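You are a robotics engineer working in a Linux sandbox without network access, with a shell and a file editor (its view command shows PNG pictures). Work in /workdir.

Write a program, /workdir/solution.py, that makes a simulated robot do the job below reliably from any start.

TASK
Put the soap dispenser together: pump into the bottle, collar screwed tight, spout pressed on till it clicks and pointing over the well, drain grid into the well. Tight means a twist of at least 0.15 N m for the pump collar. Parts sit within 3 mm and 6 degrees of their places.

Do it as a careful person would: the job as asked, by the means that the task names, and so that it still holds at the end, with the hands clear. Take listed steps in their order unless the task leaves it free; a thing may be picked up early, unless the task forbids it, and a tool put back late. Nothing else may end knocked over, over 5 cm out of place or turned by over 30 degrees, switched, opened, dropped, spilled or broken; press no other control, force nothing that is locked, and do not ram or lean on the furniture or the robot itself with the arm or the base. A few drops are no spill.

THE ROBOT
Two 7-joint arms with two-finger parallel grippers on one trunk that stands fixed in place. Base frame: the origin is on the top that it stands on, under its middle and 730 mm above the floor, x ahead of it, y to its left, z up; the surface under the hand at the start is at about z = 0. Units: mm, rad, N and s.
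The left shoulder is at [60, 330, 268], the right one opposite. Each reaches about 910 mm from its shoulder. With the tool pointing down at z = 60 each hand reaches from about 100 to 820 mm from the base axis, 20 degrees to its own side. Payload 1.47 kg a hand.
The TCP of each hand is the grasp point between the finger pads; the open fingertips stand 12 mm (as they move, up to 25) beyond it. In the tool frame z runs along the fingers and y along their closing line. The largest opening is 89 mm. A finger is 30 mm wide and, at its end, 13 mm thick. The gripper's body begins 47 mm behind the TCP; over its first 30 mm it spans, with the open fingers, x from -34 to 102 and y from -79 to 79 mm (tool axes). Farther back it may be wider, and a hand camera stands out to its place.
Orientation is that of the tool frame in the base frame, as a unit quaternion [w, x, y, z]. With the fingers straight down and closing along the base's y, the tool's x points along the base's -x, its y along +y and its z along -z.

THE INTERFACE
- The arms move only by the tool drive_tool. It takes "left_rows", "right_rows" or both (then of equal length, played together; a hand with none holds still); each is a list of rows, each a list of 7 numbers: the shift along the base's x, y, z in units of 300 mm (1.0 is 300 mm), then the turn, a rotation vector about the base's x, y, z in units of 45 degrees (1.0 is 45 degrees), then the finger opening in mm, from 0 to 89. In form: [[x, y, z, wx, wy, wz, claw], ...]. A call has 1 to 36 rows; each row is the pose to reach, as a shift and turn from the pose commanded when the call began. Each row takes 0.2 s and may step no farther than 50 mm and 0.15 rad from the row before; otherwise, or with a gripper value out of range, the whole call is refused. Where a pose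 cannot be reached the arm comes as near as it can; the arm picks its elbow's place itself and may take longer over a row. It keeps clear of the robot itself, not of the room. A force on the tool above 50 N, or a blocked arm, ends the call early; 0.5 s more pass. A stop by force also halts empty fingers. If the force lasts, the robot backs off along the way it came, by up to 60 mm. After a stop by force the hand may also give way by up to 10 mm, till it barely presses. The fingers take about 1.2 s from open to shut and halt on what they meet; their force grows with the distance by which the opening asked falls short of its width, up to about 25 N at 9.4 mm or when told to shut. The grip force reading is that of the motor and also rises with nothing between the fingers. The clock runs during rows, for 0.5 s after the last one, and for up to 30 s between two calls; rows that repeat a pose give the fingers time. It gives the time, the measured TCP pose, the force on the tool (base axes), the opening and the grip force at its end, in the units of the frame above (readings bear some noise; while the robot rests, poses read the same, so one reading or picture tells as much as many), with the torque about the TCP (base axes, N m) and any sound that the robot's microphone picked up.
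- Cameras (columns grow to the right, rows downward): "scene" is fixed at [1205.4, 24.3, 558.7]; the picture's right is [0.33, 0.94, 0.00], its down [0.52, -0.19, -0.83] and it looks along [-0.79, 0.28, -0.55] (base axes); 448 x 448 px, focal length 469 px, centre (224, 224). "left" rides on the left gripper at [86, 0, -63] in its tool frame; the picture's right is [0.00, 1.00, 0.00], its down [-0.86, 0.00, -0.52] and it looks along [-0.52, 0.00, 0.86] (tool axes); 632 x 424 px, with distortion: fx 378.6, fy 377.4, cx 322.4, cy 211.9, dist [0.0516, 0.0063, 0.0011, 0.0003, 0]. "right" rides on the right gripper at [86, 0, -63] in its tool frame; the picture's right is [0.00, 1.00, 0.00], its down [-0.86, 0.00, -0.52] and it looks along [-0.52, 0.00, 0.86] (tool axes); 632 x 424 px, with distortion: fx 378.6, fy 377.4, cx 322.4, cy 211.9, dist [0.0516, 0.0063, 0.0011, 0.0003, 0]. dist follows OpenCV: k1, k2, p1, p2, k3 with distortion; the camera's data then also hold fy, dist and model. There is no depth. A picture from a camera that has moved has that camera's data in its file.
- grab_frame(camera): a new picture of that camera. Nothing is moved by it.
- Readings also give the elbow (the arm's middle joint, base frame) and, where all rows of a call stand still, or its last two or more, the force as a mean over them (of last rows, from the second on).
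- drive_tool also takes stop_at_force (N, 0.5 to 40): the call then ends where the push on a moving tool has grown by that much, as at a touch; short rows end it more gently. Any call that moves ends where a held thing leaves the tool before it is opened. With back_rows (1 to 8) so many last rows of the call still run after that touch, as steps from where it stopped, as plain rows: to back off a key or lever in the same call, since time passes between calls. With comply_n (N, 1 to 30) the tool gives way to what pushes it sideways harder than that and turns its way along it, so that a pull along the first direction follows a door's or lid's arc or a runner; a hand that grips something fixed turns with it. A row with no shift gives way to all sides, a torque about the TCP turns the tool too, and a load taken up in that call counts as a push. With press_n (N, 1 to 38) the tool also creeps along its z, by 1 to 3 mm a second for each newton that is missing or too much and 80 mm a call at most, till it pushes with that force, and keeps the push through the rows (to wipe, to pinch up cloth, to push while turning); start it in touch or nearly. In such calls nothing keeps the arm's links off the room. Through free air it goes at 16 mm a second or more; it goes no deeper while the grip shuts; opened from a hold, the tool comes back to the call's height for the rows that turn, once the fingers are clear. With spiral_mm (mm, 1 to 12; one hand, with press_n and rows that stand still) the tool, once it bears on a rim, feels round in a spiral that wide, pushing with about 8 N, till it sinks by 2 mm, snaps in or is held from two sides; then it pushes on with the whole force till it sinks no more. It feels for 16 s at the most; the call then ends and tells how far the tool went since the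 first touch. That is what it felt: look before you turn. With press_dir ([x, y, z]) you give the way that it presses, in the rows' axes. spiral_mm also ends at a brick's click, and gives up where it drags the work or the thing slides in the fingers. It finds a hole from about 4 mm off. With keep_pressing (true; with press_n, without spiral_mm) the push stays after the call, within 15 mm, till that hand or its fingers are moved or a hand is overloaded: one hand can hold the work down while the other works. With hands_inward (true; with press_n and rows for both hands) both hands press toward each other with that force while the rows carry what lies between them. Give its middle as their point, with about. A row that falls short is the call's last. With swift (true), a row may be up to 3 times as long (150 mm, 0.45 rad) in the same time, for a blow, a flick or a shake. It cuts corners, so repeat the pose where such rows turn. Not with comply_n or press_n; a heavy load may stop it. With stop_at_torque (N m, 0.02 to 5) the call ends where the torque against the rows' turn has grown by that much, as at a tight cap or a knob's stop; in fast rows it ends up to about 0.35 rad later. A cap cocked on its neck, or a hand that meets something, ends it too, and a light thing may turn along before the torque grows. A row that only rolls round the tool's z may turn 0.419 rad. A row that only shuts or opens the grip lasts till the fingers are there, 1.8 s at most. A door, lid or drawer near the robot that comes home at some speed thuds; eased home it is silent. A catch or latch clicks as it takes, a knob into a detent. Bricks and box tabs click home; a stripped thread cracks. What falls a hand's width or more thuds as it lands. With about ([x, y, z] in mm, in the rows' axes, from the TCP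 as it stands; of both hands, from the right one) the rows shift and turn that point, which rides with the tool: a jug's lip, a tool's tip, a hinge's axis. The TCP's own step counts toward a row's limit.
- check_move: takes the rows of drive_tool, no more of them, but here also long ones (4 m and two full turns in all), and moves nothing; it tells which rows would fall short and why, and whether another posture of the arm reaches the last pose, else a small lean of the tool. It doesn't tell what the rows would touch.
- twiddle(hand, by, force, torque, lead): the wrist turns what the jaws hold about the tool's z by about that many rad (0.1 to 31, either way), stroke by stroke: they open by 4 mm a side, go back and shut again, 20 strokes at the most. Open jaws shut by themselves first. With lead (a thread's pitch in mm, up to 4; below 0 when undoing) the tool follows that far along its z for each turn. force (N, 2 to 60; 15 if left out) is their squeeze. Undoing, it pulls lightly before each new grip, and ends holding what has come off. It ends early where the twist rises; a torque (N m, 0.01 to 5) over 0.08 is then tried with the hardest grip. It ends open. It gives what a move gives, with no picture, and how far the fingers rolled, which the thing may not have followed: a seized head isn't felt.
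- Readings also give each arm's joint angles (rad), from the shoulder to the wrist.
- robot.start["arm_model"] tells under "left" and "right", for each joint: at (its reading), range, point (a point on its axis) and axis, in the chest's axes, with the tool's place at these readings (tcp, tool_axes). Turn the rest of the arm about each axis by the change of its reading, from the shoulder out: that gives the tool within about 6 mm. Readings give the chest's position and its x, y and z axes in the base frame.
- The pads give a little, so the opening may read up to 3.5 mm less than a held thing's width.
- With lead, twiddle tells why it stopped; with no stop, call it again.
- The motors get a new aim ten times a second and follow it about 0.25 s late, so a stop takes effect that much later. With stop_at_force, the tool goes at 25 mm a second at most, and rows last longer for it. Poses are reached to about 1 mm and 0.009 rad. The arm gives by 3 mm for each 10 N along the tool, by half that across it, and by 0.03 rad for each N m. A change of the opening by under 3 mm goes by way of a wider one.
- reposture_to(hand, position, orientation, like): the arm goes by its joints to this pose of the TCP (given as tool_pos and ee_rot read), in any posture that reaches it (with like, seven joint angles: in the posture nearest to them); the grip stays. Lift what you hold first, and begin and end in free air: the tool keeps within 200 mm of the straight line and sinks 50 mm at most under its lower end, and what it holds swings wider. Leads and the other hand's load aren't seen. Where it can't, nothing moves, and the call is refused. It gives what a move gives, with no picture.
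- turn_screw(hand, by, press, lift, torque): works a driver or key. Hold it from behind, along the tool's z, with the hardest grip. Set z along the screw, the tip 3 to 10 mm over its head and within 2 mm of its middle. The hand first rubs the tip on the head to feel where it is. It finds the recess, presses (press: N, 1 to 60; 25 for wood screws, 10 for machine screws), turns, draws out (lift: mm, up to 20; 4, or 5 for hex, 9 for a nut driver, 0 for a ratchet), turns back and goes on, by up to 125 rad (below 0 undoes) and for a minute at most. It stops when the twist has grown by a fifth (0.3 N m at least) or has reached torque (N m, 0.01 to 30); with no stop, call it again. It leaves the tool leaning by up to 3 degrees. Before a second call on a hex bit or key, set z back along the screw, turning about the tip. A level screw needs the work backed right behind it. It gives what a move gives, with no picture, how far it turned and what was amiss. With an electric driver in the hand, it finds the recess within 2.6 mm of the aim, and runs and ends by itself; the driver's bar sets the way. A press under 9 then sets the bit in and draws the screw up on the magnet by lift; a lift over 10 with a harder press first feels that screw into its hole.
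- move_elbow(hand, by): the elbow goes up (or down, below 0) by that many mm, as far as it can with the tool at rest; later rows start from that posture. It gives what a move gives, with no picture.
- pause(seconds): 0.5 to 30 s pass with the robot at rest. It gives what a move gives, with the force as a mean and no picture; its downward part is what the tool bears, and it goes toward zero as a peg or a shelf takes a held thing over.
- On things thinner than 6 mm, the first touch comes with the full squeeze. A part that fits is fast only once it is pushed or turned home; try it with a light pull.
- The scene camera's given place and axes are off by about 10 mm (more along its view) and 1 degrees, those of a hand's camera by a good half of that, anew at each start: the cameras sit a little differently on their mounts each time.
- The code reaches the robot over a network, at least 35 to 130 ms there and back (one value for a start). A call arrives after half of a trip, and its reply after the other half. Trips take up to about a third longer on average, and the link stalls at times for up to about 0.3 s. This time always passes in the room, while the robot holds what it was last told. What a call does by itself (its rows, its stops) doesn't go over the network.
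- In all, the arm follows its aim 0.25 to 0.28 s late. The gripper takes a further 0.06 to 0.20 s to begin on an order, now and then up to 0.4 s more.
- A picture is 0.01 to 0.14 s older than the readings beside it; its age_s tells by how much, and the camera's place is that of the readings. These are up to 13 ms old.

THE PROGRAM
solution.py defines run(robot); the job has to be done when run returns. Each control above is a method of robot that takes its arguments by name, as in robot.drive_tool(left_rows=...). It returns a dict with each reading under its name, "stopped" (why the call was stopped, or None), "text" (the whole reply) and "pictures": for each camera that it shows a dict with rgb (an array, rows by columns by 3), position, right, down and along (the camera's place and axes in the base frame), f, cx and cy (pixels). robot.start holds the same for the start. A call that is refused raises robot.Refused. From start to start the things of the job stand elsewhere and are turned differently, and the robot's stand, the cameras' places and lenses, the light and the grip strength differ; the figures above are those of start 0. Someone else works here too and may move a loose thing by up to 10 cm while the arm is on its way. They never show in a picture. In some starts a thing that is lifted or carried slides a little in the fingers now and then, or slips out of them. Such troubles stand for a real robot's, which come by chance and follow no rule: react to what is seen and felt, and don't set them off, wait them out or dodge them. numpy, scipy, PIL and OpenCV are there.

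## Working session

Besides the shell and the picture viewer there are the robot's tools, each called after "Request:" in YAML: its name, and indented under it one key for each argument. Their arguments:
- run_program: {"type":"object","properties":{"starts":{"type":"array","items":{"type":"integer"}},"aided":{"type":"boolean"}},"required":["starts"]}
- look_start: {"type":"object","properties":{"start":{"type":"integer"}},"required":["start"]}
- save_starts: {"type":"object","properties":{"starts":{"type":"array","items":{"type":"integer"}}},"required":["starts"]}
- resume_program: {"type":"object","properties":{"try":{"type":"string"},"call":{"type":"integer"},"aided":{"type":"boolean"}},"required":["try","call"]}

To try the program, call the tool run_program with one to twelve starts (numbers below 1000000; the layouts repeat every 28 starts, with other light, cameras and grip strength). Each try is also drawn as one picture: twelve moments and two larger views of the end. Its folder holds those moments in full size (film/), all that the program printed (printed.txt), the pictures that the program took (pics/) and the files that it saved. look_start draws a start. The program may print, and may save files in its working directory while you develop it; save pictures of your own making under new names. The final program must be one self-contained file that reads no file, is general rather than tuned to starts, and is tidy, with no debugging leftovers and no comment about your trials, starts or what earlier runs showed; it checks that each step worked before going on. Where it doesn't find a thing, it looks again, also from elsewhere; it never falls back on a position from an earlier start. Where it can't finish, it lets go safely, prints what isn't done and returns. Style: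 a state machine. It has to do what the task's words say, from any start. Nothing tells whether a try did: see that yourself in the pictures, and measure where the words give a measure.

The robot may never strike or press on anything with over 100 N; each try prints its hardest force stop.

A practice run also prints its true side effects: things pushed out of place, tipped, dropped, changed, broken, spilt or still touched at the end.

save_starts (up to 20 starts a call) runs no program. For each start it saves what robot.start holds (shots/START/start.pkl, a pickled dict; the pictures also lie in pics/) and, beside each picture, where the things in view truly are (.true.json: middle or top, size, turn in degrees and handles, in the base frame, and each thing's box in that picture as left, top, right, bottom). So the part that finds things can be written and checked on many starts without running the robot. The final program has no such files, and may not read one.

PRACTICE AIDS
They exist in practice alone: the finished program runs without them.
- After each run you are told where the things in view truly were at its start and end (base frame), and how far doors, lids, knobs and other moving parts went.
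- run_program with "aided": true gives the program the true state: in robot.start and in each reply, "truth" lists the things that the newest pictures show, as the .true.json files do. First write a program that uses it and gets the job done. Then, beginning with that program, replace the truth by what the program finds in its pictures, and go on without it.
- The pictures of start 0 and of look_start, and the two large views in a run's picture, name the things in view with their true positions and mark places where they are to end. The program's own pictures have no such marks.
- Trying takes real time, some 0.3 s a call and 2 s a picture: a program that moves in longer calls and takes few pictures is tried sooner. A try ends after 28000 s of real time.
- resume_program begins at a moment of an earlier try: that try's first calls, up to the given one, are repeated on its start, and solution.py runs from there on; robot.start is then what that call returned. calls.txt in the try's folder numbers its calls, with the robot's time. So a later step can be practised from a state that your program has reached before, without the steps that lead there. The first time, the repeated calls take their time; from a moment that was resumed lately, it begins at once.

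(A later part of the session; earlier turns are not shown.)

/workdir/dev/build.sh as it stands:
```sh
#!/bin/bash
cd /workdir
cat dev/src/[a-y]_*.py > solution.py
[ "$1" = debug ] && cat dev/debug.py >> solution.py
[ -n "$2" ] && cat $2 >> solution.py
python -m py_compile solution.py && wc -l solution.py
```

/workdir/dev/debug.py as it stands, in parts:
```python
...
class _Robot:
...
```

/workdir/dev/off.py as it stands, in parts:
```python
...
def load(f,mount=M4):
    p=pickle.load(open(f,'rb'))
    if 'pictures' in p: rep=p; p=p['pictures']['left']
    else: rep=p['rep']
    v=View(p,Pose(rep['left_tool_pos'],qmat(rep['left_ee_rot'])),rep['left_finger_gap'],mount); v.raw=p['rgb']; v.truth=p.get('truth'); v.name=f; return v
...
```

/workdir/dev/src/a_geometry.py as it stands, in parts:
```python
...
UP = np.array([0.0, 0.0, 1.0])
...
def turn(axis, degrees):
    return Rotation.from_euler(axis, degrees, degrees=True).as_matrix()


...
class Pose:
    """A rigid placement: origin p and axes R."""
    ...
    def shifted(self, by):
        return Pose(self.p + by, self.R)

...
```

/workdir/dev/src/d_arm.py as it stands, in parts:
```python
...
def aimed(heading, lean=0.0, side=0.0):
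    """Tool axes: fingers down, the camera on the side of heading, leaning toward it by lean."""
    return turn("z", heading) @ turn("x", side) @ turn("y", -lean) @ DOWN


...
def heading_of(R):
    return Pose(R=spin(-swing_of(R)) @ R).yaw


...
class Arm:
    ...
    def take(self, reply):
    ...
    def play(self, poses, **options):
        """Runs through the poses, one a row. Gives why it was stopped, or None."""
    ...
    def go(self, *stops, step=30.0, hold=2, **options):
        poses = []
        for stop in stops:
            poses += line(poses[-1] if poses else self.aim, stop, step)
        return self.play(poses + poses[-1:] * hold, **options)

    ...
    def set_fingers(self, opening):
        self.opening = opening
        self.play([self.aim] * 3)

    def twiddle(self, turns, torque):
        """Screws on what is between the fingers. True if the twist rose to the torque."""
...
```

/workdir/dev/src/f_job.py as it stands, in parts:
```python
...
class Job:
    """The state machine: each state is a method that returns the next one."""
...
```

```bash
cd /workdir; cat dev/off.py dev/lg.sh dev/x1.py dev/t9.py dev/u4.py dev/u7.py; ls runs | tail -30; ls shots | head -50
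```

```text
import sys,glob,pickle,time,json,os
os.environ.setdefault('OMP_NUM_THREADS','1')
src=''.join(open(f).read() for f in sorted(glob.glob('/workdir/dev/src/[a-y]_*.py')))
exec(compile(src,'sol','exec'))
np.set_printoptions(precision=2,suppress=True,linewidth=200)
def qmat(q): return Rotation.from_quat([q[1],q[2],q[3],q[0]]).as_matrix()
M4=Pose().nudged(np.r_[-3.6,-3.2,3.0,np.degrees([-7.9e-3,-7.3e-3,-3.5e-3])])
def load(f,mount=M4):
    p=pickle.load(open(f,'rb'))
    if 'pictures' in p: rep=p; p=p['pictures']['left']
    else: rep=p['rep']
    v=View(p,Pose(rep['left_tool_pos'],qmat(rep['left_ee_rot'])),rep['left_finger_gap'],mount); v.raw=p['rgb']; v.truth=p.get('truth'); v.name=f; return v
def V(r,*ns): return [load(f'runs/{r}_start4/{n}.pkl') for n in ns]
def P(x,y,yaw,z=0): return Pose((x,y,z),turn('z',yaw))
def overlay(v,items,size=(632,424),crop=True,fingers=False):
    es=[Edges(v,s,p,o,3) for s,p,o in items]
    q=np.vstack([e.pixels for e in es]) if es else np.zeros((0,2))
    if crop and len(q): lo=q.min(0)-12; hi=q.max(0)+12; Z=min(size[0]/(hi-lo)[0],size[1]/(hi-lo)[1])
    else: lo=np.zeros(2); Z=size[0]/632
    A=np.array([[Z,0,-lo[0]*Z],[0,Z,-lo[1]*Z]])
    im=cv2.warpAffine(v.raw,A,size,flags=cv2.INTER_CUBIC)
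    for e in es:
        hit=((np.abs(e.offsets)<e.tolerance)&(e.strengths>FAINTEST)).any(1)
        for p,h in zip(e.pixels,hit): cv2.circle(im,tuple(np.round((p-lo)*Z).astype(int).tolist()),1,(0,255,0) if h else (255,0,0),-1)
    if fingers:
        m=cv2.warpAffine(v.fingers*255,A,size)>127
        cs,_=cv2.findContours(m.astype(np.uint8),cv2.RETR_LIST,cv2.CHAIN_APPROX_NONE); cv2.drawContours(im,cs,-1,(255,255,0),1)
    cv2.putText(im,'/'.join(v.name.split('/')[-2:])+' '+' '.join('%.2f'%e.support() for e in es),(3,12),0,.42,(255,255,0),1)
    return im
def sheet(ims,out,cols=3):
    ims=list(ims)
    while len(ims)%cols: ims.append(ims[0]*0)
    cv2.imwrite(out,np.vstack([np.hstack(ims[k:k+cols]) for k in range(0,len(ims),cols)])[:,:,::-1])
def cal13(s):
    a=pickle.load(open('dev/cal13.pkl','rb'))[s]; return Pose(a[0],a[1]),Pose(a[2],a[3])
NAMES={'soap dispenser':DISPENSER,'pump holder':HOLDER,'pump collar':COLLAR,'pump spout':SPOUT,'drain grid':GRID}
def tpose(t):
    q=P(*t['centre'][:2],t['yaw'],t['foot_top_z'][0])
    return q@Pose((-22.5,0,0)) if t['name']=='pump spout' else q
def layout(s):
    T={}
    for c in ('scene','left','right'):
        for t in json.load(open(f'shots/{s}/pics/000_{c}.true.json'))['things']: T[t['name']]=t
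    return T
def lean_of(R): return np.degrees(np.arcsin(R[2,0]))

ALL=dict(NAMES); ALL['soap pump']=PUMP; NM={v:k for k,v in ALL.items()}
def loadj(f):
    d=pickle.load(open(f,'rb')); j=d['job']; up=lambda a: a and Pose(*a)
    v=load(f,up(j['mount'])); v.grip=up(j['grip']); v.loose={ALL[k]:up(a) for k,a in j['loose'].items()}; v.fitted={ALL[k]:up(a) for k,a in j['fitted'].items()}
    v.part=next((p for p in PARTS if p.name==j['part']),None); v.T={t['name']:t for t in v.truth or []}
    v.things=list(v.loose.items())+[(s,v.loose[DISPENSER]@p) for s,p in v.fitted.items()]
    if v.grip: v.things.append((v.part.shape,v.tool@v.grip))
    return v
def rest(v,s): return [t for t in v.things if t[0] is not s]
def g1(pat): return sorted(glob.glob(pat))[0]
#!/bin/bash
# lg.sh RUN START from-pattern [to-pattern] [keepJ]
f=/workdir/runs/$1_start$2/log.txt
sed -n "/$3/,/${4:-^end real}/p" $f | sed "s/stopped in row \([0-9]*\) (left hand): the force on the tool c.*/FSTOP\1/; s/ real [0-9]*//; s/, /,/g; s/  */ /g" | { [ -z "$5" ] && sed "s/J \[[^]]*\]//" || cat; } | cut -c1-${W:-175}
def run(robot):
    _S['t0'] = _tm.time(); _S['job'] = j = Job(_Robot(robot)); arm = j.arm; r = arm.robot
    def tr(tag):
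        r.grab_frame(camera='left'); T = _S['truth']
        _log(tag, [(k[-6:], T[k]['yaw'], T[k]['foot_top_z'][0], T[k]['centre'][:2]) for k in ('pump collar', 'soap pump', 'soap dispenser') if k in T])
    tr('after first')
    for tq in (0.25, 0.25, 0.35, 0.5, 0.8, 1.2):
        rep = arm.take(r.twiddle(hand='left', by=1.0, force=20, torque=tq, lead=3.0)); arm.aim = arm.tool
        _log(rep['text'][-300:] if tq == 0.25 else ''); tr('tq %.2f' % tq)
exec(open('dev/off.py').read())
for s in range(28):
    T=layout(s)
    try: W={n:(sh,tpose(T[k])) for n,k,sh in (('d','soap dispenser',DISPENSER),('h','pump holder',HOLDER),('pump','soap pump',PUMP),('collar','pump collar',COLLAR),('spout','pump spout',SPOUT),('grid','drain grid',GRID))}
    except KeyError as e: print(s,'missing',e); continue
    row=[]; t0=time.time()
    for part in PARTS:
        cloud=cloud_of([x for n,x in W.items() if n!=part.name]); pose=W[part.name][1]
        g=best_grasp(part,pose,W['d'][1],cloud)
        if g is None: row.append('%s NONE %s'%(part.name,pose.p))
        else:
            c,seat=best_seat(part,g.inv()@pose,W['d'][1],cloud); tl=seat@pose.inv()@g
            row.append('%s h%4.0f l%3.0f s%2.0f r%3.0f c%2.0f>%2.0f'%(part.name[0],heading_of(g.R),lean_of(g.R),np.degrees(g.R[2,1]),stretch(g.shifted(part.lift*UP)),min(99,clearance(g,part.width+22,cloud)),clearance(tl,part.width+12,cloud)))
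        W[part.name]=(part.shape,W['d'][1]@part.seat)
    print(s,' | '.join(row),'%.1fs'%(time.time()-t0))
exec(open('dev/off.py').read())
ims=[]
def inhand(v):
    s=v.part.shape; pose=v.tool@v.grip; y=v.tool.R[:,1]; a=pose.R[:,2]; x=np.cross(y,a); x/=np.linalg.norm(x); axes=np.c_[x,np.cross(a,x),a]
    pad=v.tool@(0,0,fingertip(v.gap)-8); starts=[]
    for drop in (0,6,12,18):
        for tilt in (0,-12,12,-24,24):
            starts.append(Pose(pad,Rotation.from_rotvec(tilt*y,degrees=True).as_matrix())@pose.shifted(-pad-drop*UP))
    res=[(lambda q:(credit(v,s,q,rest(v,s)),q))(fit([v],s,p,(4,1,4,.5,8,5 if s is SPOUT else .5),rest(v,s),axes=axes)[0]) for p in starts]
    print('   ',np.array([r[0] for r in res]))
    return max(res,key=lambda r:r[0])
for f in sorted(glob.glob('runs/014_start[01]/v*carry.pkl')):
    v=loadj(f); s=v.part.shape; t0=time.time(); c,q=inhand(v); t=v.T[NM[s]]; tp=tpose(t)
    print(f[9:-4],'%.2f d%s yaw%+.1f tilt %.0f/%s'%(c,q.p-tp.p,wrap(q.yaw-tp.yaw,s.period) if s.period else 0,q.tilt,t['tilt']),'t%.1f'%(time.time()-t0))
    if 'start0/v23' in f or 'start0/v24' in f or 'start0/v11' in f or 'start0/v17' in f: ims.append(overlay(v,[(s,q,rest(v,s))]))
for f in ('014_start0/v18','014_start0/v19'):
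    v=loadj(g1('runs/%s*'%f)); s=DISPENSER; c,q=best_fit([v],s,[v.loose[s]],ON_TABLE,rest(v,s)); print(c,q.p,q.yaw,v.T[NM[s]])
    ims.append(overlay(v,[(s,q,rest(v,s))]))
sheet(ims,'/tmp/a.png',2)
exec(open('dev/off.py').read())
# detector: true and best false credit
import collections; R=collections.defaultdict(list)
for st in sorted(glob.glob(sys.argv[1])):
    for f in sorted(glob.glob(st+'/v*pump_survey.pkl'))[:2]:
        v=loadj(f); T={}
        for g in sorted(glob.glob(st+'/v*pump_survey.pkl'))[:2]: T.update(loadj(g).T)
        oth=[]; cy=v.tool.p[1]
        for name in ('soap dispenser','pump holder','drain grid','pump collar','pump spout'):
            sh=NAMES[name]; good,bad=[0],[0]
            for q in candidates(v,sh,Pose(),(650,cy),(170,280),oth):
                q,_=fit([v],sh,q,ON_TABLE,oth); e=tpose(T[name]).step_to(q); c=credit(v,sh,q,oth,.5)
                if np.hypot(*e[:2])<3 and (sh.period==0 or abs(wrap(e[5],sh.period))<5): good.append(c)
                elif np.hypot(*e[:2])>20: bad.append(c)
            R[name].append((max(good),max(bad))); oth.append((sh,tpose(T[name])))
for k,a in R.items(): a=np.array(a); print(k,'\n true',a[:,0].reshape(-1,2).max(1),'\n false',a[:,1])
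003_start4
004_start4
005_start4
006_start4
007_start4
008_start4
009_start4
010_start4
011_start4
012_start4
013_start0
013_start1
013_start2
013_start22
013_start3
013_start5
013_start6
013_start7
014_start0
014_start1
015_start1
016_start0
016_start1
016_start2
016_start3
016_start5
016_start6
0
1
10
11
12
13
14
15
16
17
18
19
2
20
21
22
23
24
25
26
27
3
4
5
6
7
8
9
```

View /workdir/start0/pics/000_scene.png

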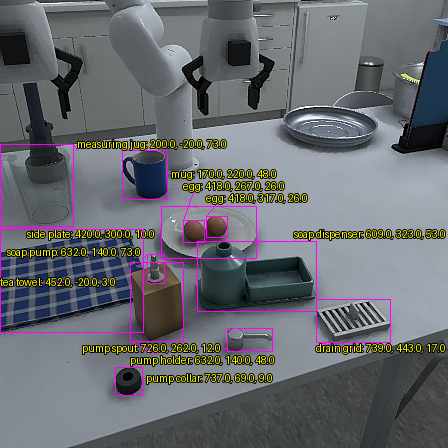

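```bash
cd /workdir; python - <<'E'
import pickle
d=pickle.load(open('shots/0/start.pkl','rb'))
for j in d['arm_model']['left']['joints'] if 'joints' in d['arm_model']['left'] else []: print(j)
print({k:v for k,v in d['arm_model']['left'].items() if k!='joints'})
E
grep -n "== carry grid" runs/016_start1/log.txt | head -3; W=260 dev/lg.sh 016 1 "== carry grid" "" J | head -34; echo; W=150 dev/lg.sh 016 3 "== insert spout" "== recover" | head -30
```

```text
{'at': [-0.95993, -0.62849, 0.72012, 2.29738, 0.40701, 1.36275, 2.7098], 'range': [[-3.05433, 3.05433], [-2.02458, 2.05949], [-3.05433, 3.05433], [-0.05236, 3.15905], [-3.05433, 3.05433], [-1.65806, 3.10669], [-3.05433, 3.05433]], 'point': [[60.0, 330.0, 0.0], [60.0, 330.0, 0.0], [-38.8, 188.9, 237.1], [7.9, 195.2, 260.3], [338.4, 313.7, 258.9], [338.4, 313.7, 258.9], [407.4, 345.6, 161.9]], 'axis': [[0.0, 0.0, -1.0], [-0.8191, 0.5736, 0.0], [0.3372, 0.4816, -0.8089], [-0.3098, 0.8682, 0.3877], [-0.8885, -0.4095, 0.2071], [-0.4185, 0.9082, 0.0004], [0.0007, -0.0001, 1.0]], 'slides': [False, False, False, False, False, False, False], 'tcp': [407.3, 345.6, 12.1], 'tool_axes': [[-1.0, 0.0, 0.0007], [0.0, 1.0, 0.0001], [-0.0007, 0.0001, -1.0]]}
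208:== carry grid real 565
217:== carry grid real 604
234:== carry grid real 673
== carry grid
 #118 drive11 t392 [731.9 377. 113.5] h87.9 l-20.1 F [0.17,-0.2,-0.53] Tz 0.03 gap 22.1 27.6 J [-0.2 0.9 -0.1 1. 0.4 1.3 1.2] 
 #119 drive12 t394 [604.8 415.3 254.7] h96.0 l-20.1 F [-0.25,-0.22,-0.22] Tz 0.0 gap 22.1 28.5 J [-0.2 0.3 -0.1 1.6 0.4 1.3 1.3] 
 #120 drive32 t401 [604.3 414.4 104.7] h95.9 l-20.2 F [0.09,-0.13,-0.03] Tz 0.02 gap 22.1 28.4 J [-0.2 0.5 -0.1 1.8 0.5 1. 1.1] 
== align grid
 #121 look v35_grid_align
 fit grid credit 0.88 [603.06 414.61 38.61] yaw 96.5 tilt 37.7 TRUE [605. 409.] z[62.0,97.0] yaw 96.0 tilt 0
 grip [23.09 -1.42 61.92] axis [-48.53 0.01 -30.46]
 fit dispenser credit 0.68 [612.52 333.38 0. ] yaw 95.5 tilt 0.0 TRUE [614. 335.] z[0.0,105.0] yaw 96.0 tilt 0
== carry grid
== put_back grid
 #122 drive18 t412 [734.8 411.6 285.8] h74.7 l-47.5 F [0.13,0.08,-0.36] Tz 0.02 gap 22.1 28.1 J [-0.5 0.9 0.1 0.8 0.9 1.6 0.9] 
 #123 drive35 t420 [734.2 411. 124.1] h79.3 l-52.3 F [-0.07,0.04,-0.24] Tz 0.01 gap 22.1 28.2 J [-0.4 1.1 0.1 0.8 0.9 1.5 0.8] 
 #124 drive14 t423 [733.6 410. 77.9] h82.8 l-55.5 F [0.0,0.4,-0.3] Tz 0.0 gap 22.1 27.8 J [-0.4 1.4 0.1 0.4 0.8 1.7 1. ] ['left hand out of reach,approached as far as the arm can: row 10 (row 10: the arm is stretched; short by 5.0 mm and 0.052 rad)']
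!! SETBACK the arm was stopped: out of reach
== recover grid
 #125 drive3 t424 [733.6 410.4 78.1] h82.9 l-55.5 F [-0.14,0.26,-0.27] Tz 0.02 gap 22.1 28.2 J [-0.4 1.5 0.1 0.4 0.8 1.7 1. ] 
 #126 drive8 t426 [734.1 412.2 125.6] h79.1 l-52.1 F [0.04,0.32,-0.17] Tz -0.03 gap 22.1 28.5 J [-0.5 1.1 0.1 0.8 0.8 1.6 0.8] 
== survey grid
 #127 drive30 t432 [667.7 360.8 304.6] h0.1 l22.3 F [-0.07,0.13,-0.42] Tz 0.0 gap 22.1 27.5 J [-0.1 0.2 0.1 1.8 0. 0.8 -0.1] 
 #128 look v36_grid_survey
 #129 drive12 t437 [668. 99.4 305.2] h0.1 l22.3 F [0.59,0.04,-0.27] Tz 0.0 gap 22.1 27.6 J [ 0.2 0.3 0.2 1.5 -0.3 0.9 0.5] 
 #130 look v37_grid_survey
 scores ['dispenser 0.18','holder 0.84','dispenser 0.96','holder 0.02']
 found dispenser [613.52 335.28 0. ] yaw 96.0 tilt 0.0 TRUE [614. 335.] z[0.0,105.0] yaw 96.0 tilt 0
 found holder [653.27 98. 0. ] yaw 82.8 tilt 0.0 TRUE [653. 99.] z[0.0,96.0] yaw 83.0 tilt 0
== carry grid
== put_back grid
 #131 drive25 t444 [734.5 412.6 286.3] h74.7 l-47.6 F [-0.12,0.15,-0.07] Tz 0.01 gap 22.1 28.5 J [-0.5 0.9 0.2 0.8 0.8 1.6 0.9] 
 #132 drive35 t452 [734.6 412.2 125.6] h79.0 l-51.9 F [0.12,-0.11,-0.4] Tz 0.02 gap 22.1 27.6 J [-0.5 1.1 0.2 0.8 0.8 1.5 0.8] 
 #133 drive14 t454 [733.5 413.1 79.4] h82.6 l-55.1 F [-1.3,1.4,-0.5] Tz 0.0 gap 22.1 28.4 J [-0.5 1.5 0.3 0.4 0.6 1.7 1. ] ['left hand out of reach,approached as far as the arm can: row 10 (row 10: the arm is stretched; short by 4.0 mm and 0.052 rad)']
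!! SETBACK the arm was stopped: out of reach
== recover grid
 #134 drive3 t455 [734. 412.1 80.3] h82.6 l-55.1 F [0.07,-0.14,-0.39] Tz 0.02 gap 22.1 27.7 J [-0.5 1.5 0.3 0.4 0.6 1.7 1. ] 

== insert spout
 #168 drive5 t586 [620.7 289. 180.8] h75.6 l-3.2 F [-0.08,0.06,-0.11] Tz 0.0 gap 25.7 27.5  
 #169 drive3 t588 [620.8 290.3 179.7] h76.2 l-2.9 F [0.02,0.05,-0.19] Tz -0.01 gap 25.7 27.9  
 approach miss [ 0.11 -0.41 0. -0.23 -0.33 -0.16]
 #170 drive17 t590 [620.2 289.6 174.2] h76.1 l-2.9 F [-0.3,-2.0,0.1] Tz 0.0 gap 25.7 28.1  FSTOP8
 #171 drive2 t591 [620.2 289.8 174.4] h76.2 l-3.0 F [-0.2,-1.8,0.2] Tz -0.01 gap 25.7 27.7  
 #172 drive13 t592 [620.4 289.6 173.4] h76.2 l-2.8 F [-1.3,-1.4,-1.2] Tz -0.02 gap 25.7 28.3  FSTOP4
 #173 drive2 t593 [620.5 289.5 173.8] h76.2 l-2.8 F [-0.3,-1.1,-0.2] Tz 0.01 gap 25.7 27.5  
 #174 drive12 t595 [620.6 289.3 166.3] h76.2 l-3.0 F [-0.4,1.3,-1.7] Tz 0.02 gap 25.7 27.8  FSTOP9
== press spout
== release spout
 #175 drive3 t597 [621.3 288.3 167. ] h76.2 l-3.0 F [0.0,0.13,-0.37] Tz -0.02 gap 38.5 0.1  
== inspect spout
 #176 drive7 t599 [620.1 289.6 218.2] h76.2 l-3.0 F [0.16,0.23,0.32] Tz -0.01 gap 38.5 0.1  
 #177 drive7 t602 [623.3 350.6 221.2] h87.3 l7.8 F [-0.04,0.17,0.25] Tz -0.02 gap 88.8 0.1  
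 #178 look v60_spout_inspect
 #179 drive20 t606 [636.3 336.7 222. ] h-2.9 l8.3 F [-0.02,-0.12,0.07] Tz 0.0 gap 88.8 0.1  
 #180 look v61_spout_inspect
 fit dispenser credit 0.88 [623.23 347.49 0. ] yaw 87.1 tilt 0.0 TRUE [623. 348.] z[0.0,105.0] yaw 87.0 tilt 0
 fit spout credit 0.83 [620.42 289.23 138.81] yaw 91.3 tilt 0.5 TRUE [620.39 289.5 ] z[138.0,162.0] yaw 91.0 tilt 0
 fitted spout [-0.33 -0.13 0.81] angle 4.2
!! SETBACK the spout does not sit right
== recover spout
```

```bash
cd /workdir; W=200 dev/lg.sh 016 5 "== insert spout" "== survey grid" | head -30; sed -n 95,112p runs/016_start5/calls.txt | cut -c1-120
```

```text
== insert spout
 #94 drive5 t347 [626.2 209.9 179.5] h89.8 l-4.3 F [0.21,0.22,-0.28] Tz -0.02 gap 26.0 26.0  
 approach miss [ 0.37 0.11 0.28 -0.01 0.01 0.23]
 #95 drive17 t350 [626.6 209.8 165.9] h89.6 l-4.3 F [-1.5,-0.8,0.6] Tz 0.04 gap 26.0 26.2  FSTOP15
== press spout
== release spout
 #96 drive3 t352 [626.6 209.8 165.9] h89.6 l-4.3 F [-0.16,-0.18,0.22] Tz -0.02 gap 38.1 0.2  
== inspect spout
 #97 drive7 t354 [627.3 209.6 216.4] h89.8 l-4.3 F [-0.45,-0.01,0.43] Tz 0.03 gap 38.1 0.0  
 #98 drive6 t356 [626.1 271.6 221.7] h89.8 l7.8 F [0.03,0.34,0.24] Tz 0.0 gap 88.9 0.0  
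 #99 look v29_spout_inspect
 #100 drive20 t361 [639.7 257.8 221. ] h-0.2 l8.1 F [0.07,0.03,0.0] Tz 0.0 gap 88.9 0.0  
 #101 look v30_spout_inspect
 fit dispenser credit 0.94 [625.98 268.1 0. ] yaw 89.8 tilt 0.0 TRUE [627. 268.] z[0.0,105.0] yaw 90.0 tilt 0
 fit spout credit 0.87 [625.4 210.08 138.28] yaw 89.7 tilt 0.5 TRUE [626. 210.5] z[138.0,162.0] yaw 90.0 tilt 0
 fitted spout [-0.02 0.4 0.28] angle 0.5
== survey grid
95 350.5 s drive_tool
96 351.9 s drive_tool
97 353.9 s drive_tool
98 356.5 s drive_tool
99 356.6 s grab_frame
100 361.2 s drive_tool
101 361.2 s grab_frame
102 365.4 s drive_tool
103 365.5 s grab_frame
104 371.0 s drive_tool
105 371.1 s grab_frame
106 380.1 s drive_tool
107 384.7 s drive_tool
108 384.8 s grab_frame
109 388.2 s drive_tool
110 388.3 s grab_frame
111 391.1 s drive_tool
112 392.3 s drive_tool
```

```bash
cd /workdir; cat > dev/x2.py <<'E'
def run(robot):
    _S['t0'] = _tm.time(); _S['job'] = j = Job(_Robot(robot)); arm = j.arm; r = arm.robot
    def tr(tag):
        r.grab_frame(camera='left'); T = _S['truth']
        print(tag, 'Tz', arm.reply['left_ft_torque'][2], 'h%.1f' % heading_of(arm.tool.R), [(k[-6:], T[k]['yaw'], T[k]['foot_top_z'][0]) for k in ('pump spout', 'pump collar', 'soap pump', 'soap dispenser') if k in T], arm.sounds)
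    tr('start'); arm.set_fingers(0); tr('shut')
    c = np.array([626.0, 210.5, 150]); base = arm.aim
    for a in (5, 20, -10, 0):
        arm.go(Pose(c, turn('z', a)) @ base.shifted(-c), stop_at_torque=0.3); tr('roll %d' % a)
    arm.go(base.shifted(3 * UP), step=0.5, stop_at_force=3); print(arm.force); tr('pull')
    arm.go(base)
    arm.set_fingers(38); tr('open')
E
dev/build.sh debug dev/x2.py
```

```text
1239 solution.py
```

Request:
resume_program:
  try: "016_start5"
  call: 96
  aided: true

```text
start 5: the program ran to its end; ended at 364 s after 16 calls; force stops 0; side effects: none; picture: runs/017_start5/film.png
truly, at the start (base frame, mm): soap dispenser middle [627.0, 269.0, 53.0], turned 90.0 degrees; soap pump middle [697.0, 91.0, 73.0], turned 112.0 degrees; drain grid middle [656.0, 495.0, 17.0], turned 80.0 degrees; pump collar middle [618.0, -23.0, 9.0], turned 126.0 degrees; pump spout middle [711.0, 189.0, 12.0], turned 104.0 degrees; egg middle [418.0, 317.0, 26.0], turned 77.0 degrees; tea towel middle [452.0, -20.0, 3.0]; pump holder middle [697.0, 91.0, 48.0], turned 112.0 degrees; egg middle [418.0, 267.0, 26.0], turned 77.0 degrees; side plate middle [420.0, 300.0, 10.0], turned 90.0 degrees; measuring jug middle [200.0, -20.0, 73.0], turned -120.0 degrees; mug middle [170.0, 220.0, 48.0], turned -130.0 degrees
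truly, at the end (base frame, mm): soap dispenser middle [623.0, 267.0, 53.0], turned 91.0 degrees; soap pump middle [624.0, 209.0, 81.0], turned 115.0 degrees; drain grid middle [656.0, 495.0, 17.0], turned 80.0 degrees; pump collar middle [624.0, 209.0, 102.0], turned 135.0 degrees; pump spout middle [629.0, 231.0, 150.0], turned 77.0 degrees; pump holder middle [697.0, 91.0, 48.0], turned 112.0 degrees; egg middle [418.0, 267.0, 26.0], turned 77.0 degrees; spray bottle trigger middle [502.0, -342.0, 225.0], turned to -0.0 degrees (shut 0.0, open 20.0); egg middle [418.0, 317.0, 26.0], turned 77.0 degrees; side plate middle [420.0, 300.0, 10.0], turned 90.0 degrees; tea towel middle [452.0, -20.0, 3.0]; spray bottle middle [470.0, -360.0, 135.0], turned -150.0 degrees; kitchen scale middle [240.0, -280.0, 9.0], turned -90.0 degrees; measuring jug middle [200.0, -20.0, 73.0], turned -120.0 degrees
truly, parts that move: spray bottle trigger turns from 0 (shut) to 20 (open) degrees: -0 at the start, -0 to -0 on the way, -0 at the end
start Tz 0.03 h88.7 [(' spout', 90.0, 138.0), ('collar', 133.0, 94.0), ('p pump', 113.0, 15.0), ('penser', 89.0, 0.0)] 
shut Tz 0.01 h88.7 [(' spout', 90.0, 138.0), ('collar', 133.0, 94.0), ('p pump', 113.0, 15.0), ('penser', 89.0, 0.0)] 
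roll 5 Tz -0.11 h93.3 [(' spout', 90.0, 138.0), ('collar', 133.0, 94.0), ('p pump', 113.0, 15.0), ('penser', 89.0, 0.0)] 
roll 20 Tz -0.17 h108.4 [(' spout', 93.0, 138.0), ('collar', 136.0, 94.0), ('p pump', 115.0, 15.0), ('penser', 91.0, 0.0)] 
roll -10 Tz -0.03 h89.8 [(' spout', 78.0, 138.0), ('collar', 136.0, 94.0), ('p pump', 115.0, 15.0), ('penser', 91.0, 0.0)] 
roll 0 Tz 0.03 h89.3 [(' spout', 77.0, 138.0), ('collar', 136.0, 94.0), ('p pump', 115.0, 15.0), ('penser', 91.0, 0.0)] 
[-0.9  1.7 -0.7]
pull Tz -0.02 h89.3 [(' spout', 77.0, 138.0), ('collar', 135.0, 94.0), ('p pump', 115.0, 15.0), ('penser', 91.0, 0.0)] 
open Tz -0.01 h88.4 [(' spout', 77.0, 138.0), ('collar', 135.0, 94.0), ('p pump', 115.0, 15.0), ('penser', 91.0, 0.0)]
```

```bash
cd /workdir; cat > dev/x2.py <<'E'
def run(robot):
    _S['t0'] = _tm.time(); _S['job'] = j = Job(_Robot(robot)); arm = j.arm; r = arm.robot
    def tr(tag):
        r.grab_frame(camera='left'); T = _S['truth']
        print(tag, 'Tz', arm.reply['left_ft_torque'][2], 'h%.1f' % heading_of(arm.tool.R), arm.force, [T[k]['yaw'] for k in ('pump spout', 'pump collar', 'soap pump', 'soap dispenser') if k in T], arm.sounds)
        return T
    tr('start'); arm.set_fingers(0); T = tr('shut')
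    c = np.r_[T['soap pump']['centre'][:2], 150]; base = arm.aim
    for a in (-4, -8, -12, -16, -12, -8, -4, 0, 4, 8, 12, 16, 20):
        arm.go(Pose(c, turn('z', a)) @ base.shifted(-c), hold=0); tr('roll %d' % a)
    arm.set_fingers(38); tr('open')
E
dev/build.sh debug dev/x2.py
```

```text
1238 solution.py
```

Request:
resume_program:
  try: "016_start5"
  call: 96
  aided: true

```text
start 5: the program ran to its end; ended at 366 s after 31 calls; force stops 0; side effects: none; picture: runs/018_start5/film.png
truly, at the start (base frame, mm): soap dispenser middle [627.0, 269.0, 53.0], turned 90.0 degrees; soap pump middle [697.0, 91.0, 73.0], turned 112.0 degrees; drain grid middle [656.0, 495.0, 17.0], turned 80.0 degrees; pump collar middle [618.0, -23.0, 9.0], turned 126.0 degrees; pump spout middle [711.0, 189.0, 12.0], turned 104.0 degrees; egg middle [418.0, 317.0, 26.0], turned 77.0 degrees; tea towel middle [452.0, -20.0, 3.0]; pump holder middle [697.0, 91.0, 48.0], turned 112.0 degrees; egg middle [418.0, 267.0, 26.0], turned 77.0 degrees; side plate middle [420.0, 300.0, 10.0], turned 90.0 degrees; measuring jug middle [200.0, -20.0, 73.0], turned -120.0 degrees; mug middle [170.0, 220.0, 48.0], turned -130.0 degrees
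truly, at the end (base frame, mm): soap dispenser middle [622.0, 266.0, 53.0], turned 92.0 degrees; soap pump middle [623.0, 208.0, 81.0], turned 117.0 degrees; drain grid middle [656.0, 495.0, 17.0], turned 80.0 degrees; pump collar middle [624.0, 208.0, 102.0], turned 137.0 degrees; pump spout middle [622.0, 231.0, 150.0], turned 94.0 degrees; pump holder middle [697.0, 91.0, 48.0], turned 112.0 degrees; egg middle [418.0, 267.0, 26.0], turned 77.0 degrees; spray bottle trigger middle [502.0, -342.0, 225.0], turned to -0.0 degrees (shut 0.0, open 20.0); egg middle [418.0, 317.0, 26.0], turned 77.0 degrees; side plate middle [420.0, 300.0, 10.0], turned 90.0 degrees; tea towel middle [452.0, -20.0, 3.0]; spray bottle middle [470.0, -360.0, 135.0], turned -150.0 degrees; kitchen scale middle [240.0, -280.0, 9.0], turned -90.0 degrees; measuring jug middle [200.0, -20.0, 73.0], turned -120.0 degrees
truly, parts that move: spray bottle trigger turns from 0 (shut) to 20 (open) degrees: -0 at the start, -0 to -0 on the way, -0 at the end
start Tz 0.03 h88.7 [-0.07 -0.08 -0.21] [90.0, 133.0, 113.0, 89.0] 
shut Tz 0.0 h88.7 [-1.26 -0.06  0.36] [90.0, 133.0, 113.0, 89.0] 
roll -4 Tz 0.16 h85.1 [-2.4 -0.2  1.1] [90.0, 133.0, 113.0, 89.0] 
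roll -8 Tz 0.1 h80.8 [-0.7 -1.8  0.3] [90.0, 133.0, 113.0, 89.0] 
roll -12 Tz 0.14 h76.7 [-0.9 -2.7 -0.6] [90.0, 133.0, 112.0, 89.0] 
roll -16 Tz 0.31 h73.3 [-1.4 -3.1  1.9] [89.0, 133.0, 112.0, 89.0] 
roll -12 Tz -0.2 h75.9 [-0.4 -2.7  0.5] [90.0, 133.0, 112.0, 89.0] 
roll -8 Tz -0.24 h79.9 [-0.7 -2.9  1.2] [90.0, 133.0, 112.0, 89.0] 
roll -4 Tz -0.18 h84.1 [-1.  -2.5  0.6] [90.0, 133.0, 113.0, 89.0] 
roll 0 Tz -0.19 h88.1 [-0.9 -0.6  0.6] [90.0, 133.0, 113.0, 89.0] 
roll 4 Tz -0.18 h92.1 [-1.8  0.  -0.3] [91.0, 133.0, 113.0, 89.0] 
roll 8 Tz -0.08 h96.6 [-0.4  2.3  0.1] [91.0, 133.0, 113.0, 89.0] 
roll 12 Tz -0.09 h100.5 [-0.2  1.4 -0.2] [91.0, 134.0, 113.0, 89.0] 
roll 16 Tz -0.11 h104.6 [-0.2  2.4 -0.2] [92.0, 135.0, 114.0, 90.0] 
roll 20 Tz -0.19 h108.3 [-1.8  1.3  0.5] [94.0, 137.0, 117.0, 92.0] 
open Tz 0.01 h108.4 [-0.27  0.32  0.33] [94.0, 137.0, 117.0, 92.0]
```

```bash
cd /workdir; cat > dev/x2.py <<'E'
def run(robot):
    _S['t0'] = _tm.time(); _S['job'] = j = Job(_Robot(robot)); arm = j.arm; r = arm.robot
    def tr(tag):
        r.grab_frame(camera='left'); T = _S['truth']
        print(tag, 'Tz', arm.reply['left_ft_torque'][2], 'h%.1f z%.1f' % (heading_of(arm.tool.R), arm.tool.p[2]), arm.force, [T[k]['yaw'] for k in ('pump spout', 'pump collar', 'soap pump', 'soap dispenser') if k in T], arm.sounds, (arm.reply['stopped'] or '')[:50])
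        return T
    T = tr('start'); base = arm.aim
    for a, press in ((10, 0), (-10, 0), (12, 8), (-12, 8), (20, 8), (-20, 8)):
        arm.set_fingers(0); c = np.r_[T['soap pump']['centre'][:2], 150]
        rows = [Pose(c, turn('z', a * k / np.ceil(abs(a) / 8))) @ arm.aim.shifted(-c) for k in range(1, int(np.ceil(abs(a) / 8)) + 1)]
        if press: arm.play([arm.aim] * 6 + rows, press_n=press)
        else: arm.play(rows)
        T = tr('roll %d %d' % (a, press)); arm.aim = arm.tool; arm.set_fingers(38); arm.go(base)
    for by in (0.2, -0.2):
        arm.take(r.twiddle(hand='left', by=by, force=60, torque=1.0)); arm.aim = arm.tool; arm.opening = arm.gap; tr('twiddle %.1f' % by); arm.set_fingers(38); arm.go(base)
E
dev/build.sh debug dev/x2.py
```

```text
1242 solution.py
```

Request:
resume_program:
  try: "016_start5"
  call: 96
  aided: true

```text
start 5: the program ran to its end; ended at 410 s after 39 calls; force stops 0; side effects: none; picture: runs/019_start5/film.png
truly, at the start (base frame, mm): soap dispenser middle [627.0, 269.0, 53.0], turned 90.0 degrees; soap pump middle [697.0, 91.0, 73.0], turned 112.0 degrees; drain grid middle [656.0, 495.0, 17.0], turned 80.0 degrees; pump collar middle [618.0, -23.0, 9.0], turned 126.0 degrees; pump spout middle [711.0, 189.0, 12.0], turned 104.0 degrees; egg middle [418.0, 317.0, 26.0], turned 77.0 degrees; tea towel middle [452.0, -20.0, 3.0]; pump holder middle [697.0, 91.0, 48.0], turned 112.0 degrees; egg middle [418.0, 267.0, 26.0], turned 77.0 degrees; side plate middle [420.0, 300.0, 10.0], turned 90.0 degrees; measuring jug middle [200.0, -20.0, 73.0], turned -120.0 degrees; mug middle [170.0, 220.0, 48.0], turned -130.0 degrees
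truly, at the end (base frame, mm): soap dispenser middle [625.0, 268.0, 53.0], turned 88.0 degrees; soap pump middle [623.0, 210.0, 81.0], turned 112.0 degrees; drain grid middle [656.0, 495.0, 17.0], turned 80.0 degrees; pump collar middle [624.0, 210.0, 102.0], turned 133.0 degrees; pump spout middle [623.0, 233.0, 150.0], turned 90.0 degrees; pump holder middle [697.0, 91.0, 48.0], turned 112.0 degrees; egg middle [418.0, 267.0, 26.0], turned 77.0 degrees; spray bottle trigger middle [502.0, -342.0, 225.0], turned to -0.0 degrees (shut 0.0, open 20.0); egg middle [418.0, 317.0, 26.0], turned 77.0 degrees; side plate middle [420.0, 300.0, 10.0], turned 90.0 degrees; tea towel middle [452.0, -20.0, 3.0]; spray bottle middle [470.0, -360.0, 135.0], turned -150.0 degrees; kitchen scale middle [240.0, -280.0, 9.0], turned -90.0 degrees; measuring jug middle [200.0, -20.0, 73.0], turned -120.0 degrees
truly, parts that move: spray bottle trigger turns from 0 (shut) to 20 (open) degrees: -0 at the start, -0 to -0 on the way, -0 at the end
start Tz 0.03 h88.7 z166.0 [-0.07 -0.08 -0.21] [90.0, 133.0, 113.0, 89.0]  
roll 10 0 Tz -0.12 h98.5 z166.4 [-0.4  0.5  1.2] [90.0, 133.0, 113.0, 89.0]  
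roll -10 0 Tz 0.04 h78.8 z165.9 [-0.7 -3.   0.6] [90.0, 133.0, 113.0, 89.0]  
roll 12 8 Tz -0.06 h100.3 z165.2 [-3.7  1.2  6.4] [90.0, 133.0, 113.0, 89.0]  
roll -12 8 Tz 0.16 h77.4 z160.5 [-1.5  0.1  6.9] [90.0, 133.0, 112.0, 88.0]  
roll 20 8 Tz -0.23 h107.8 z160.1 [-0.8  1.7  5. ] [90.0, 133.0, 113.0, 88.0]  
roll -20 8 Tz 0.27 h70.0 z159.8 [ 0.1 -0.8  5. ] [90.0, 133.0, 112.0, 88.0]  
twiddle 0.2 Tz 0.01 h76.7 z160.4 [-0.24 -0.49 -0.27] [90.0, 133.0, 112.0, 88.0]  
twiddle -0.2 Tz 0.0 h99.7 z166.4 [-0.35  0.81 -0.19] [90.0, 133.0, 112.0, 88.0]
```

```bash
cd /workdir; cat > dev/x2.py <<'E'
def run(robot):
    _S['t0'] = _tm.time(); _S['job'] = j = Job(_Robot(robot)); arm = j.arm; r = arm.robot
    def tr(tag):
        r.grab_frame(camera='left'); T = _S['truth']
        print(tag, 'T', arm.reply['left_ft_torque'], 'h%.1f z%.1f' % (heading_of(arm.tool.R), arm.tool.p[2]), arm.gap, arm.force, [T[k]['yaw'] for k in ('pump spout', 'pump collar', 'soap pump', 'soap dispenser') if k in T], T['pump spout']['foot_top_z'], arm.sounds, (arm.reply['stopped'] or '')[:50])
        return T
    T = tr('start'); base = arm.aim
    arm.set_fingers(0)
    for k in range(3):
        arm.go(arm.aim.shifted(1.5 * UP), hold=2); tr('pull')
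    arm.go(base); arm.set_fingers(38)
    c = np.r_[T['soap pump']['centre'][:2], 156]
    g = Pose(c + (0, 30, 16), aimed(90)); arm.go(g); arm.set_fingers(0); tr('nozzle')
    for a in (4, 8, 12, 16):
        arm.go(Pose(c, turn('z', a)) @ g.shifted(-c), hold=0); tr('roll %d' % a)
    arm.set_fingers(38); tr('open')
E
dev/build.sh debug dev/x2.py
```

```text
1243 solution.py
```

Request:
resume_program:
  try: "016_start5"
  call: 96
  aided: true

```text
start 5: the program ran to its end; ended at 368 s after 23 calls; force stops 0; side effects: none; picture: runs/020_start5/film.png
truly, at the start (base frame, mm): soap dispenser middle [627.0, 269.0, 53.0], turned 90.0 degrees; soap pump middle [697.0, 91.0, 73.0], turned 112.0 degrees; drain grid middle [656.0, 495.0, 17.0], turned 80.0 degrees; pump collar middle [618.0, -23.0, 9.0], turned 126.0 degrees; pump spout middle [711.0, 189.0, 12.0], turned 104.0 degrees; egg middle [418.0, 317.0, 26.0], turned 77.0 degrees; tea towel middle [452.0, -20.0, 3.0]; pump holder middle [697.0, 91.0, 48.0], turned 112.0 degrees; egg middle [418.0, 267.0, 26.0], turned 77.0 degrees; side plate middle [420.0, 300.0, 10.0], turned 90.0 degrees; measuring jug middle [200.0, -20.0, 73.0], turned -120.0 degrees; mug middle [170.0, 220.0, 48.0], turned -130.0 degrees
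truly, at the end (base frame, mm): soap dispenser middle [626.0, 268.0, 53.0], turned 89.0 degrees; soap pump middle [625.0, 210.0, 81.0], turned 113.0 degrees; drain grid middle [656.0, 495.0, 17.0], turned 80.0 degrees; pump collar middle [625.0, 210.0, 102.0], turned 134.0 degrees; pump spout middle [619.0, 232.0, 150.0], turned 106.0 degrees; pump holder middle [697.0, 91.0, 48.0], turned 112.0 degrees; egg middle [418.0, 267.0, 26.0], turned 77.0 degrees; spray bottle trigger middle [502.0, -342.0, 225.0], turned to -0.0 degrees (shut 0.0, open 20.0); egg middle [418.0, 317.0, 26.0], turned 77.0 degrees; side plate middle [420.0, 300.0, 10.0], turned 90.0 degrees; tea towel middle [452.0, -20.0, 3.0]; spray bottle middle [470.0, -360.0, 135.0], turned -150.0 degrees; kitchen scale middle [240.0, -280.0, 9.0], turned -90.0 degrees; measuring jug middle [200.0, -20.0, 73.0], turned -120.0 degrees
truly, parts that move: spray bottle trigger turns from 0 (shut) to 20 (open) degrees: -0 at the start, -0 to -0 on the way, -0 at the end
start T [0.01, 0.0, 0.03] h88.7 z166.0 37.7 [-0.07 -0.08 -0.21] [90.0, 133.0, 113.0, 89.0] [138.0, 162.0]  
pull T [0.02, -0.16, -0.03] h88.7 z166.2 26.3 [-0.22 -0.26 -3.5 ] [90.0, 133.0, 113.0, 89.0] [138.0, 162.0]  
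pull T [0.01, 0.07, 0.02] h88.7 z170.2 26.3 [-2.2   0.72  1.  ] [90.0, 133.0, 113.0, 89.0] [142.0, 166.0] heard: pop 
pull T [-0.02, -0.01, 0.05] h88.6 z170.5 26.3 [-0.57  0.45 -0.63] [90.0, 133.0, 113.0, 89.0] [142.0, 167.0] heard: pop 
nozzle T [0.0, 0.09, 0.09] h89.8 z172.4 7.1 [-1.23  0.16  0.12] [90.0, 133.0, 89.0] [138.0, 162.0] heard: popheard: snap 
roll 4 T [-0.02, 0.02, -0.07] h94.0 z172.5 7.1 [-0.5 -0.4 -0.4] [94.0, 133.0, 89.0] [138.0, 162.0] heard: popheard: snapheard: pop 
roll 8 T [-0.02, 0.0, 0.0] h97.7 z172.1 7.1 [-0.5 -0.5 -0.1] [98.0, 134.0, 89.0] [138.0, 162.0] heard: popheard: snapheard: pop 
roll 12 T [0.04, -0.01, 0.0] h101.9 z172.4 7.1 [0.9 0.7 0.3] [102.0, 134.0, 89.0] [138.0, 162.0] heard: popheard: snapheard: pop 
roll 16 T [0.05, 0.03, 0.02] h105.8 z172.6 7.1 [ 0.1  0.3 -0.5] [106.0, 134.0, 89.0] [138.0, 162.0] heard: popheard: snapheard: pop 
open T [0.0, -0.02, -0.02] h106.0 z172.5 38.0 [ 0.2  -0.06 -0.25] [106.0, 134.0, 113.0, 89.0] [138.0, 162.0] heard: popheard: snapheard: pop
```

```bash
cd /workdir; grep drive runs/017_start5/log.txt | sed 's/J \[[^]]*\]//; s/  */ /g' | cut -c1-330; grep -h "heard" runs/016_start*/log.txt | grep -o "'heard[^']*'" | sort | uniq -c; for s in 0 1 2 3 5 6; do echo S$s; grep -n -i "left the tool\|held thing" runs/016_start$s/log.txt | sed 's/J \[[^]]*\]//; s/  */ /g' | cut -c1-200; done
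```

```text
 #2 drive3 t353 [625.9 209.7 166.1] h88.7 l-4.4 F [-1.27, -0.08, 0.39] Tz 0.01 gap 26.3 25.8 
 #4 drive3 t355 [626.5 210. 166.4] h93.3 l-4.4 F [-0.92, 1.08, 0.38] Tz -0.11 gap 26.1 26.2 
 #6 drive5 t356 [627. 209.2 167. ] h108.4 l-4.3 F [-0.82, 1.36, 0.49] Tz -0.17 gap 25.6 26.3 
 #8 drive8 t358 [626. 209.1 166.8] h89.8 l-4.4 F [0.0, 0.5, 1.5] Tz -0.03 gap 25.6 25.7 stopped in row 6 (left hand): the torque grew by the amount asked; the 
 #10 drive3 t359 [625.5 209.1 166.6] h89.3 l-4.5 F [-1.05, -0.5, 2.0] Tz 0.03 gap 25.6 25.6 stopped in row 3 (left hand): the torque grew by the amount asked; the 
 #12 drive8 t361 [626.4 209.2 166.6] h89.3 l-4.6 F [-0.9, 1.7, -0.7] Tz -0.02 gap 25.6 25.4 stopped in row 5 (left hand): the force on the tool changed by as much 
 #14 drive3 t362 [625.9 209.1 166.4] h88.7 l-4.2 F [0.09, -1.53, -0.13] Tz 0.18 gap 25.6 25.6 
 #15 drive3 t364 [625.2 210.2 166.6] h88.4 l-4.3 F [-0.18, -0.68, 0.08] Tz -0.01 gap 37.5 0.1 
      4 'heard: snap'
      1 'heard: thud'
      1 'heard: thud, thud'
S0
321: #166 drive20 t541 [655. 132.4 287. ] h14.7 l17.2 F [-0.6, 0.0, 0.2] Tz -0.02 gap 0.0 20.6 stopped in row 6 (left hand): the held thing left the tool; the comman ['heard: thud, thud']
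322:!! SETBACK the arm was stopped: stopped in row 6 (left hand): the held thing left the tool; the commanded pose is now the measured one
S1
S2
S3
S5
S6
92: #52 drive12 t150 [728.4 80.8 98. ] h9.9 l1.7 F [-0.3, -0.2, 0.9] Tz -0.03 gap 0.2 20.8 stopped in row 1 (left hand): the held thing left the tool; the comman 
93:!! SETBACK the arm was stopped: stopped in row 1 (left hand): the held thing left the tool; the commanded pose is now the measured one
```

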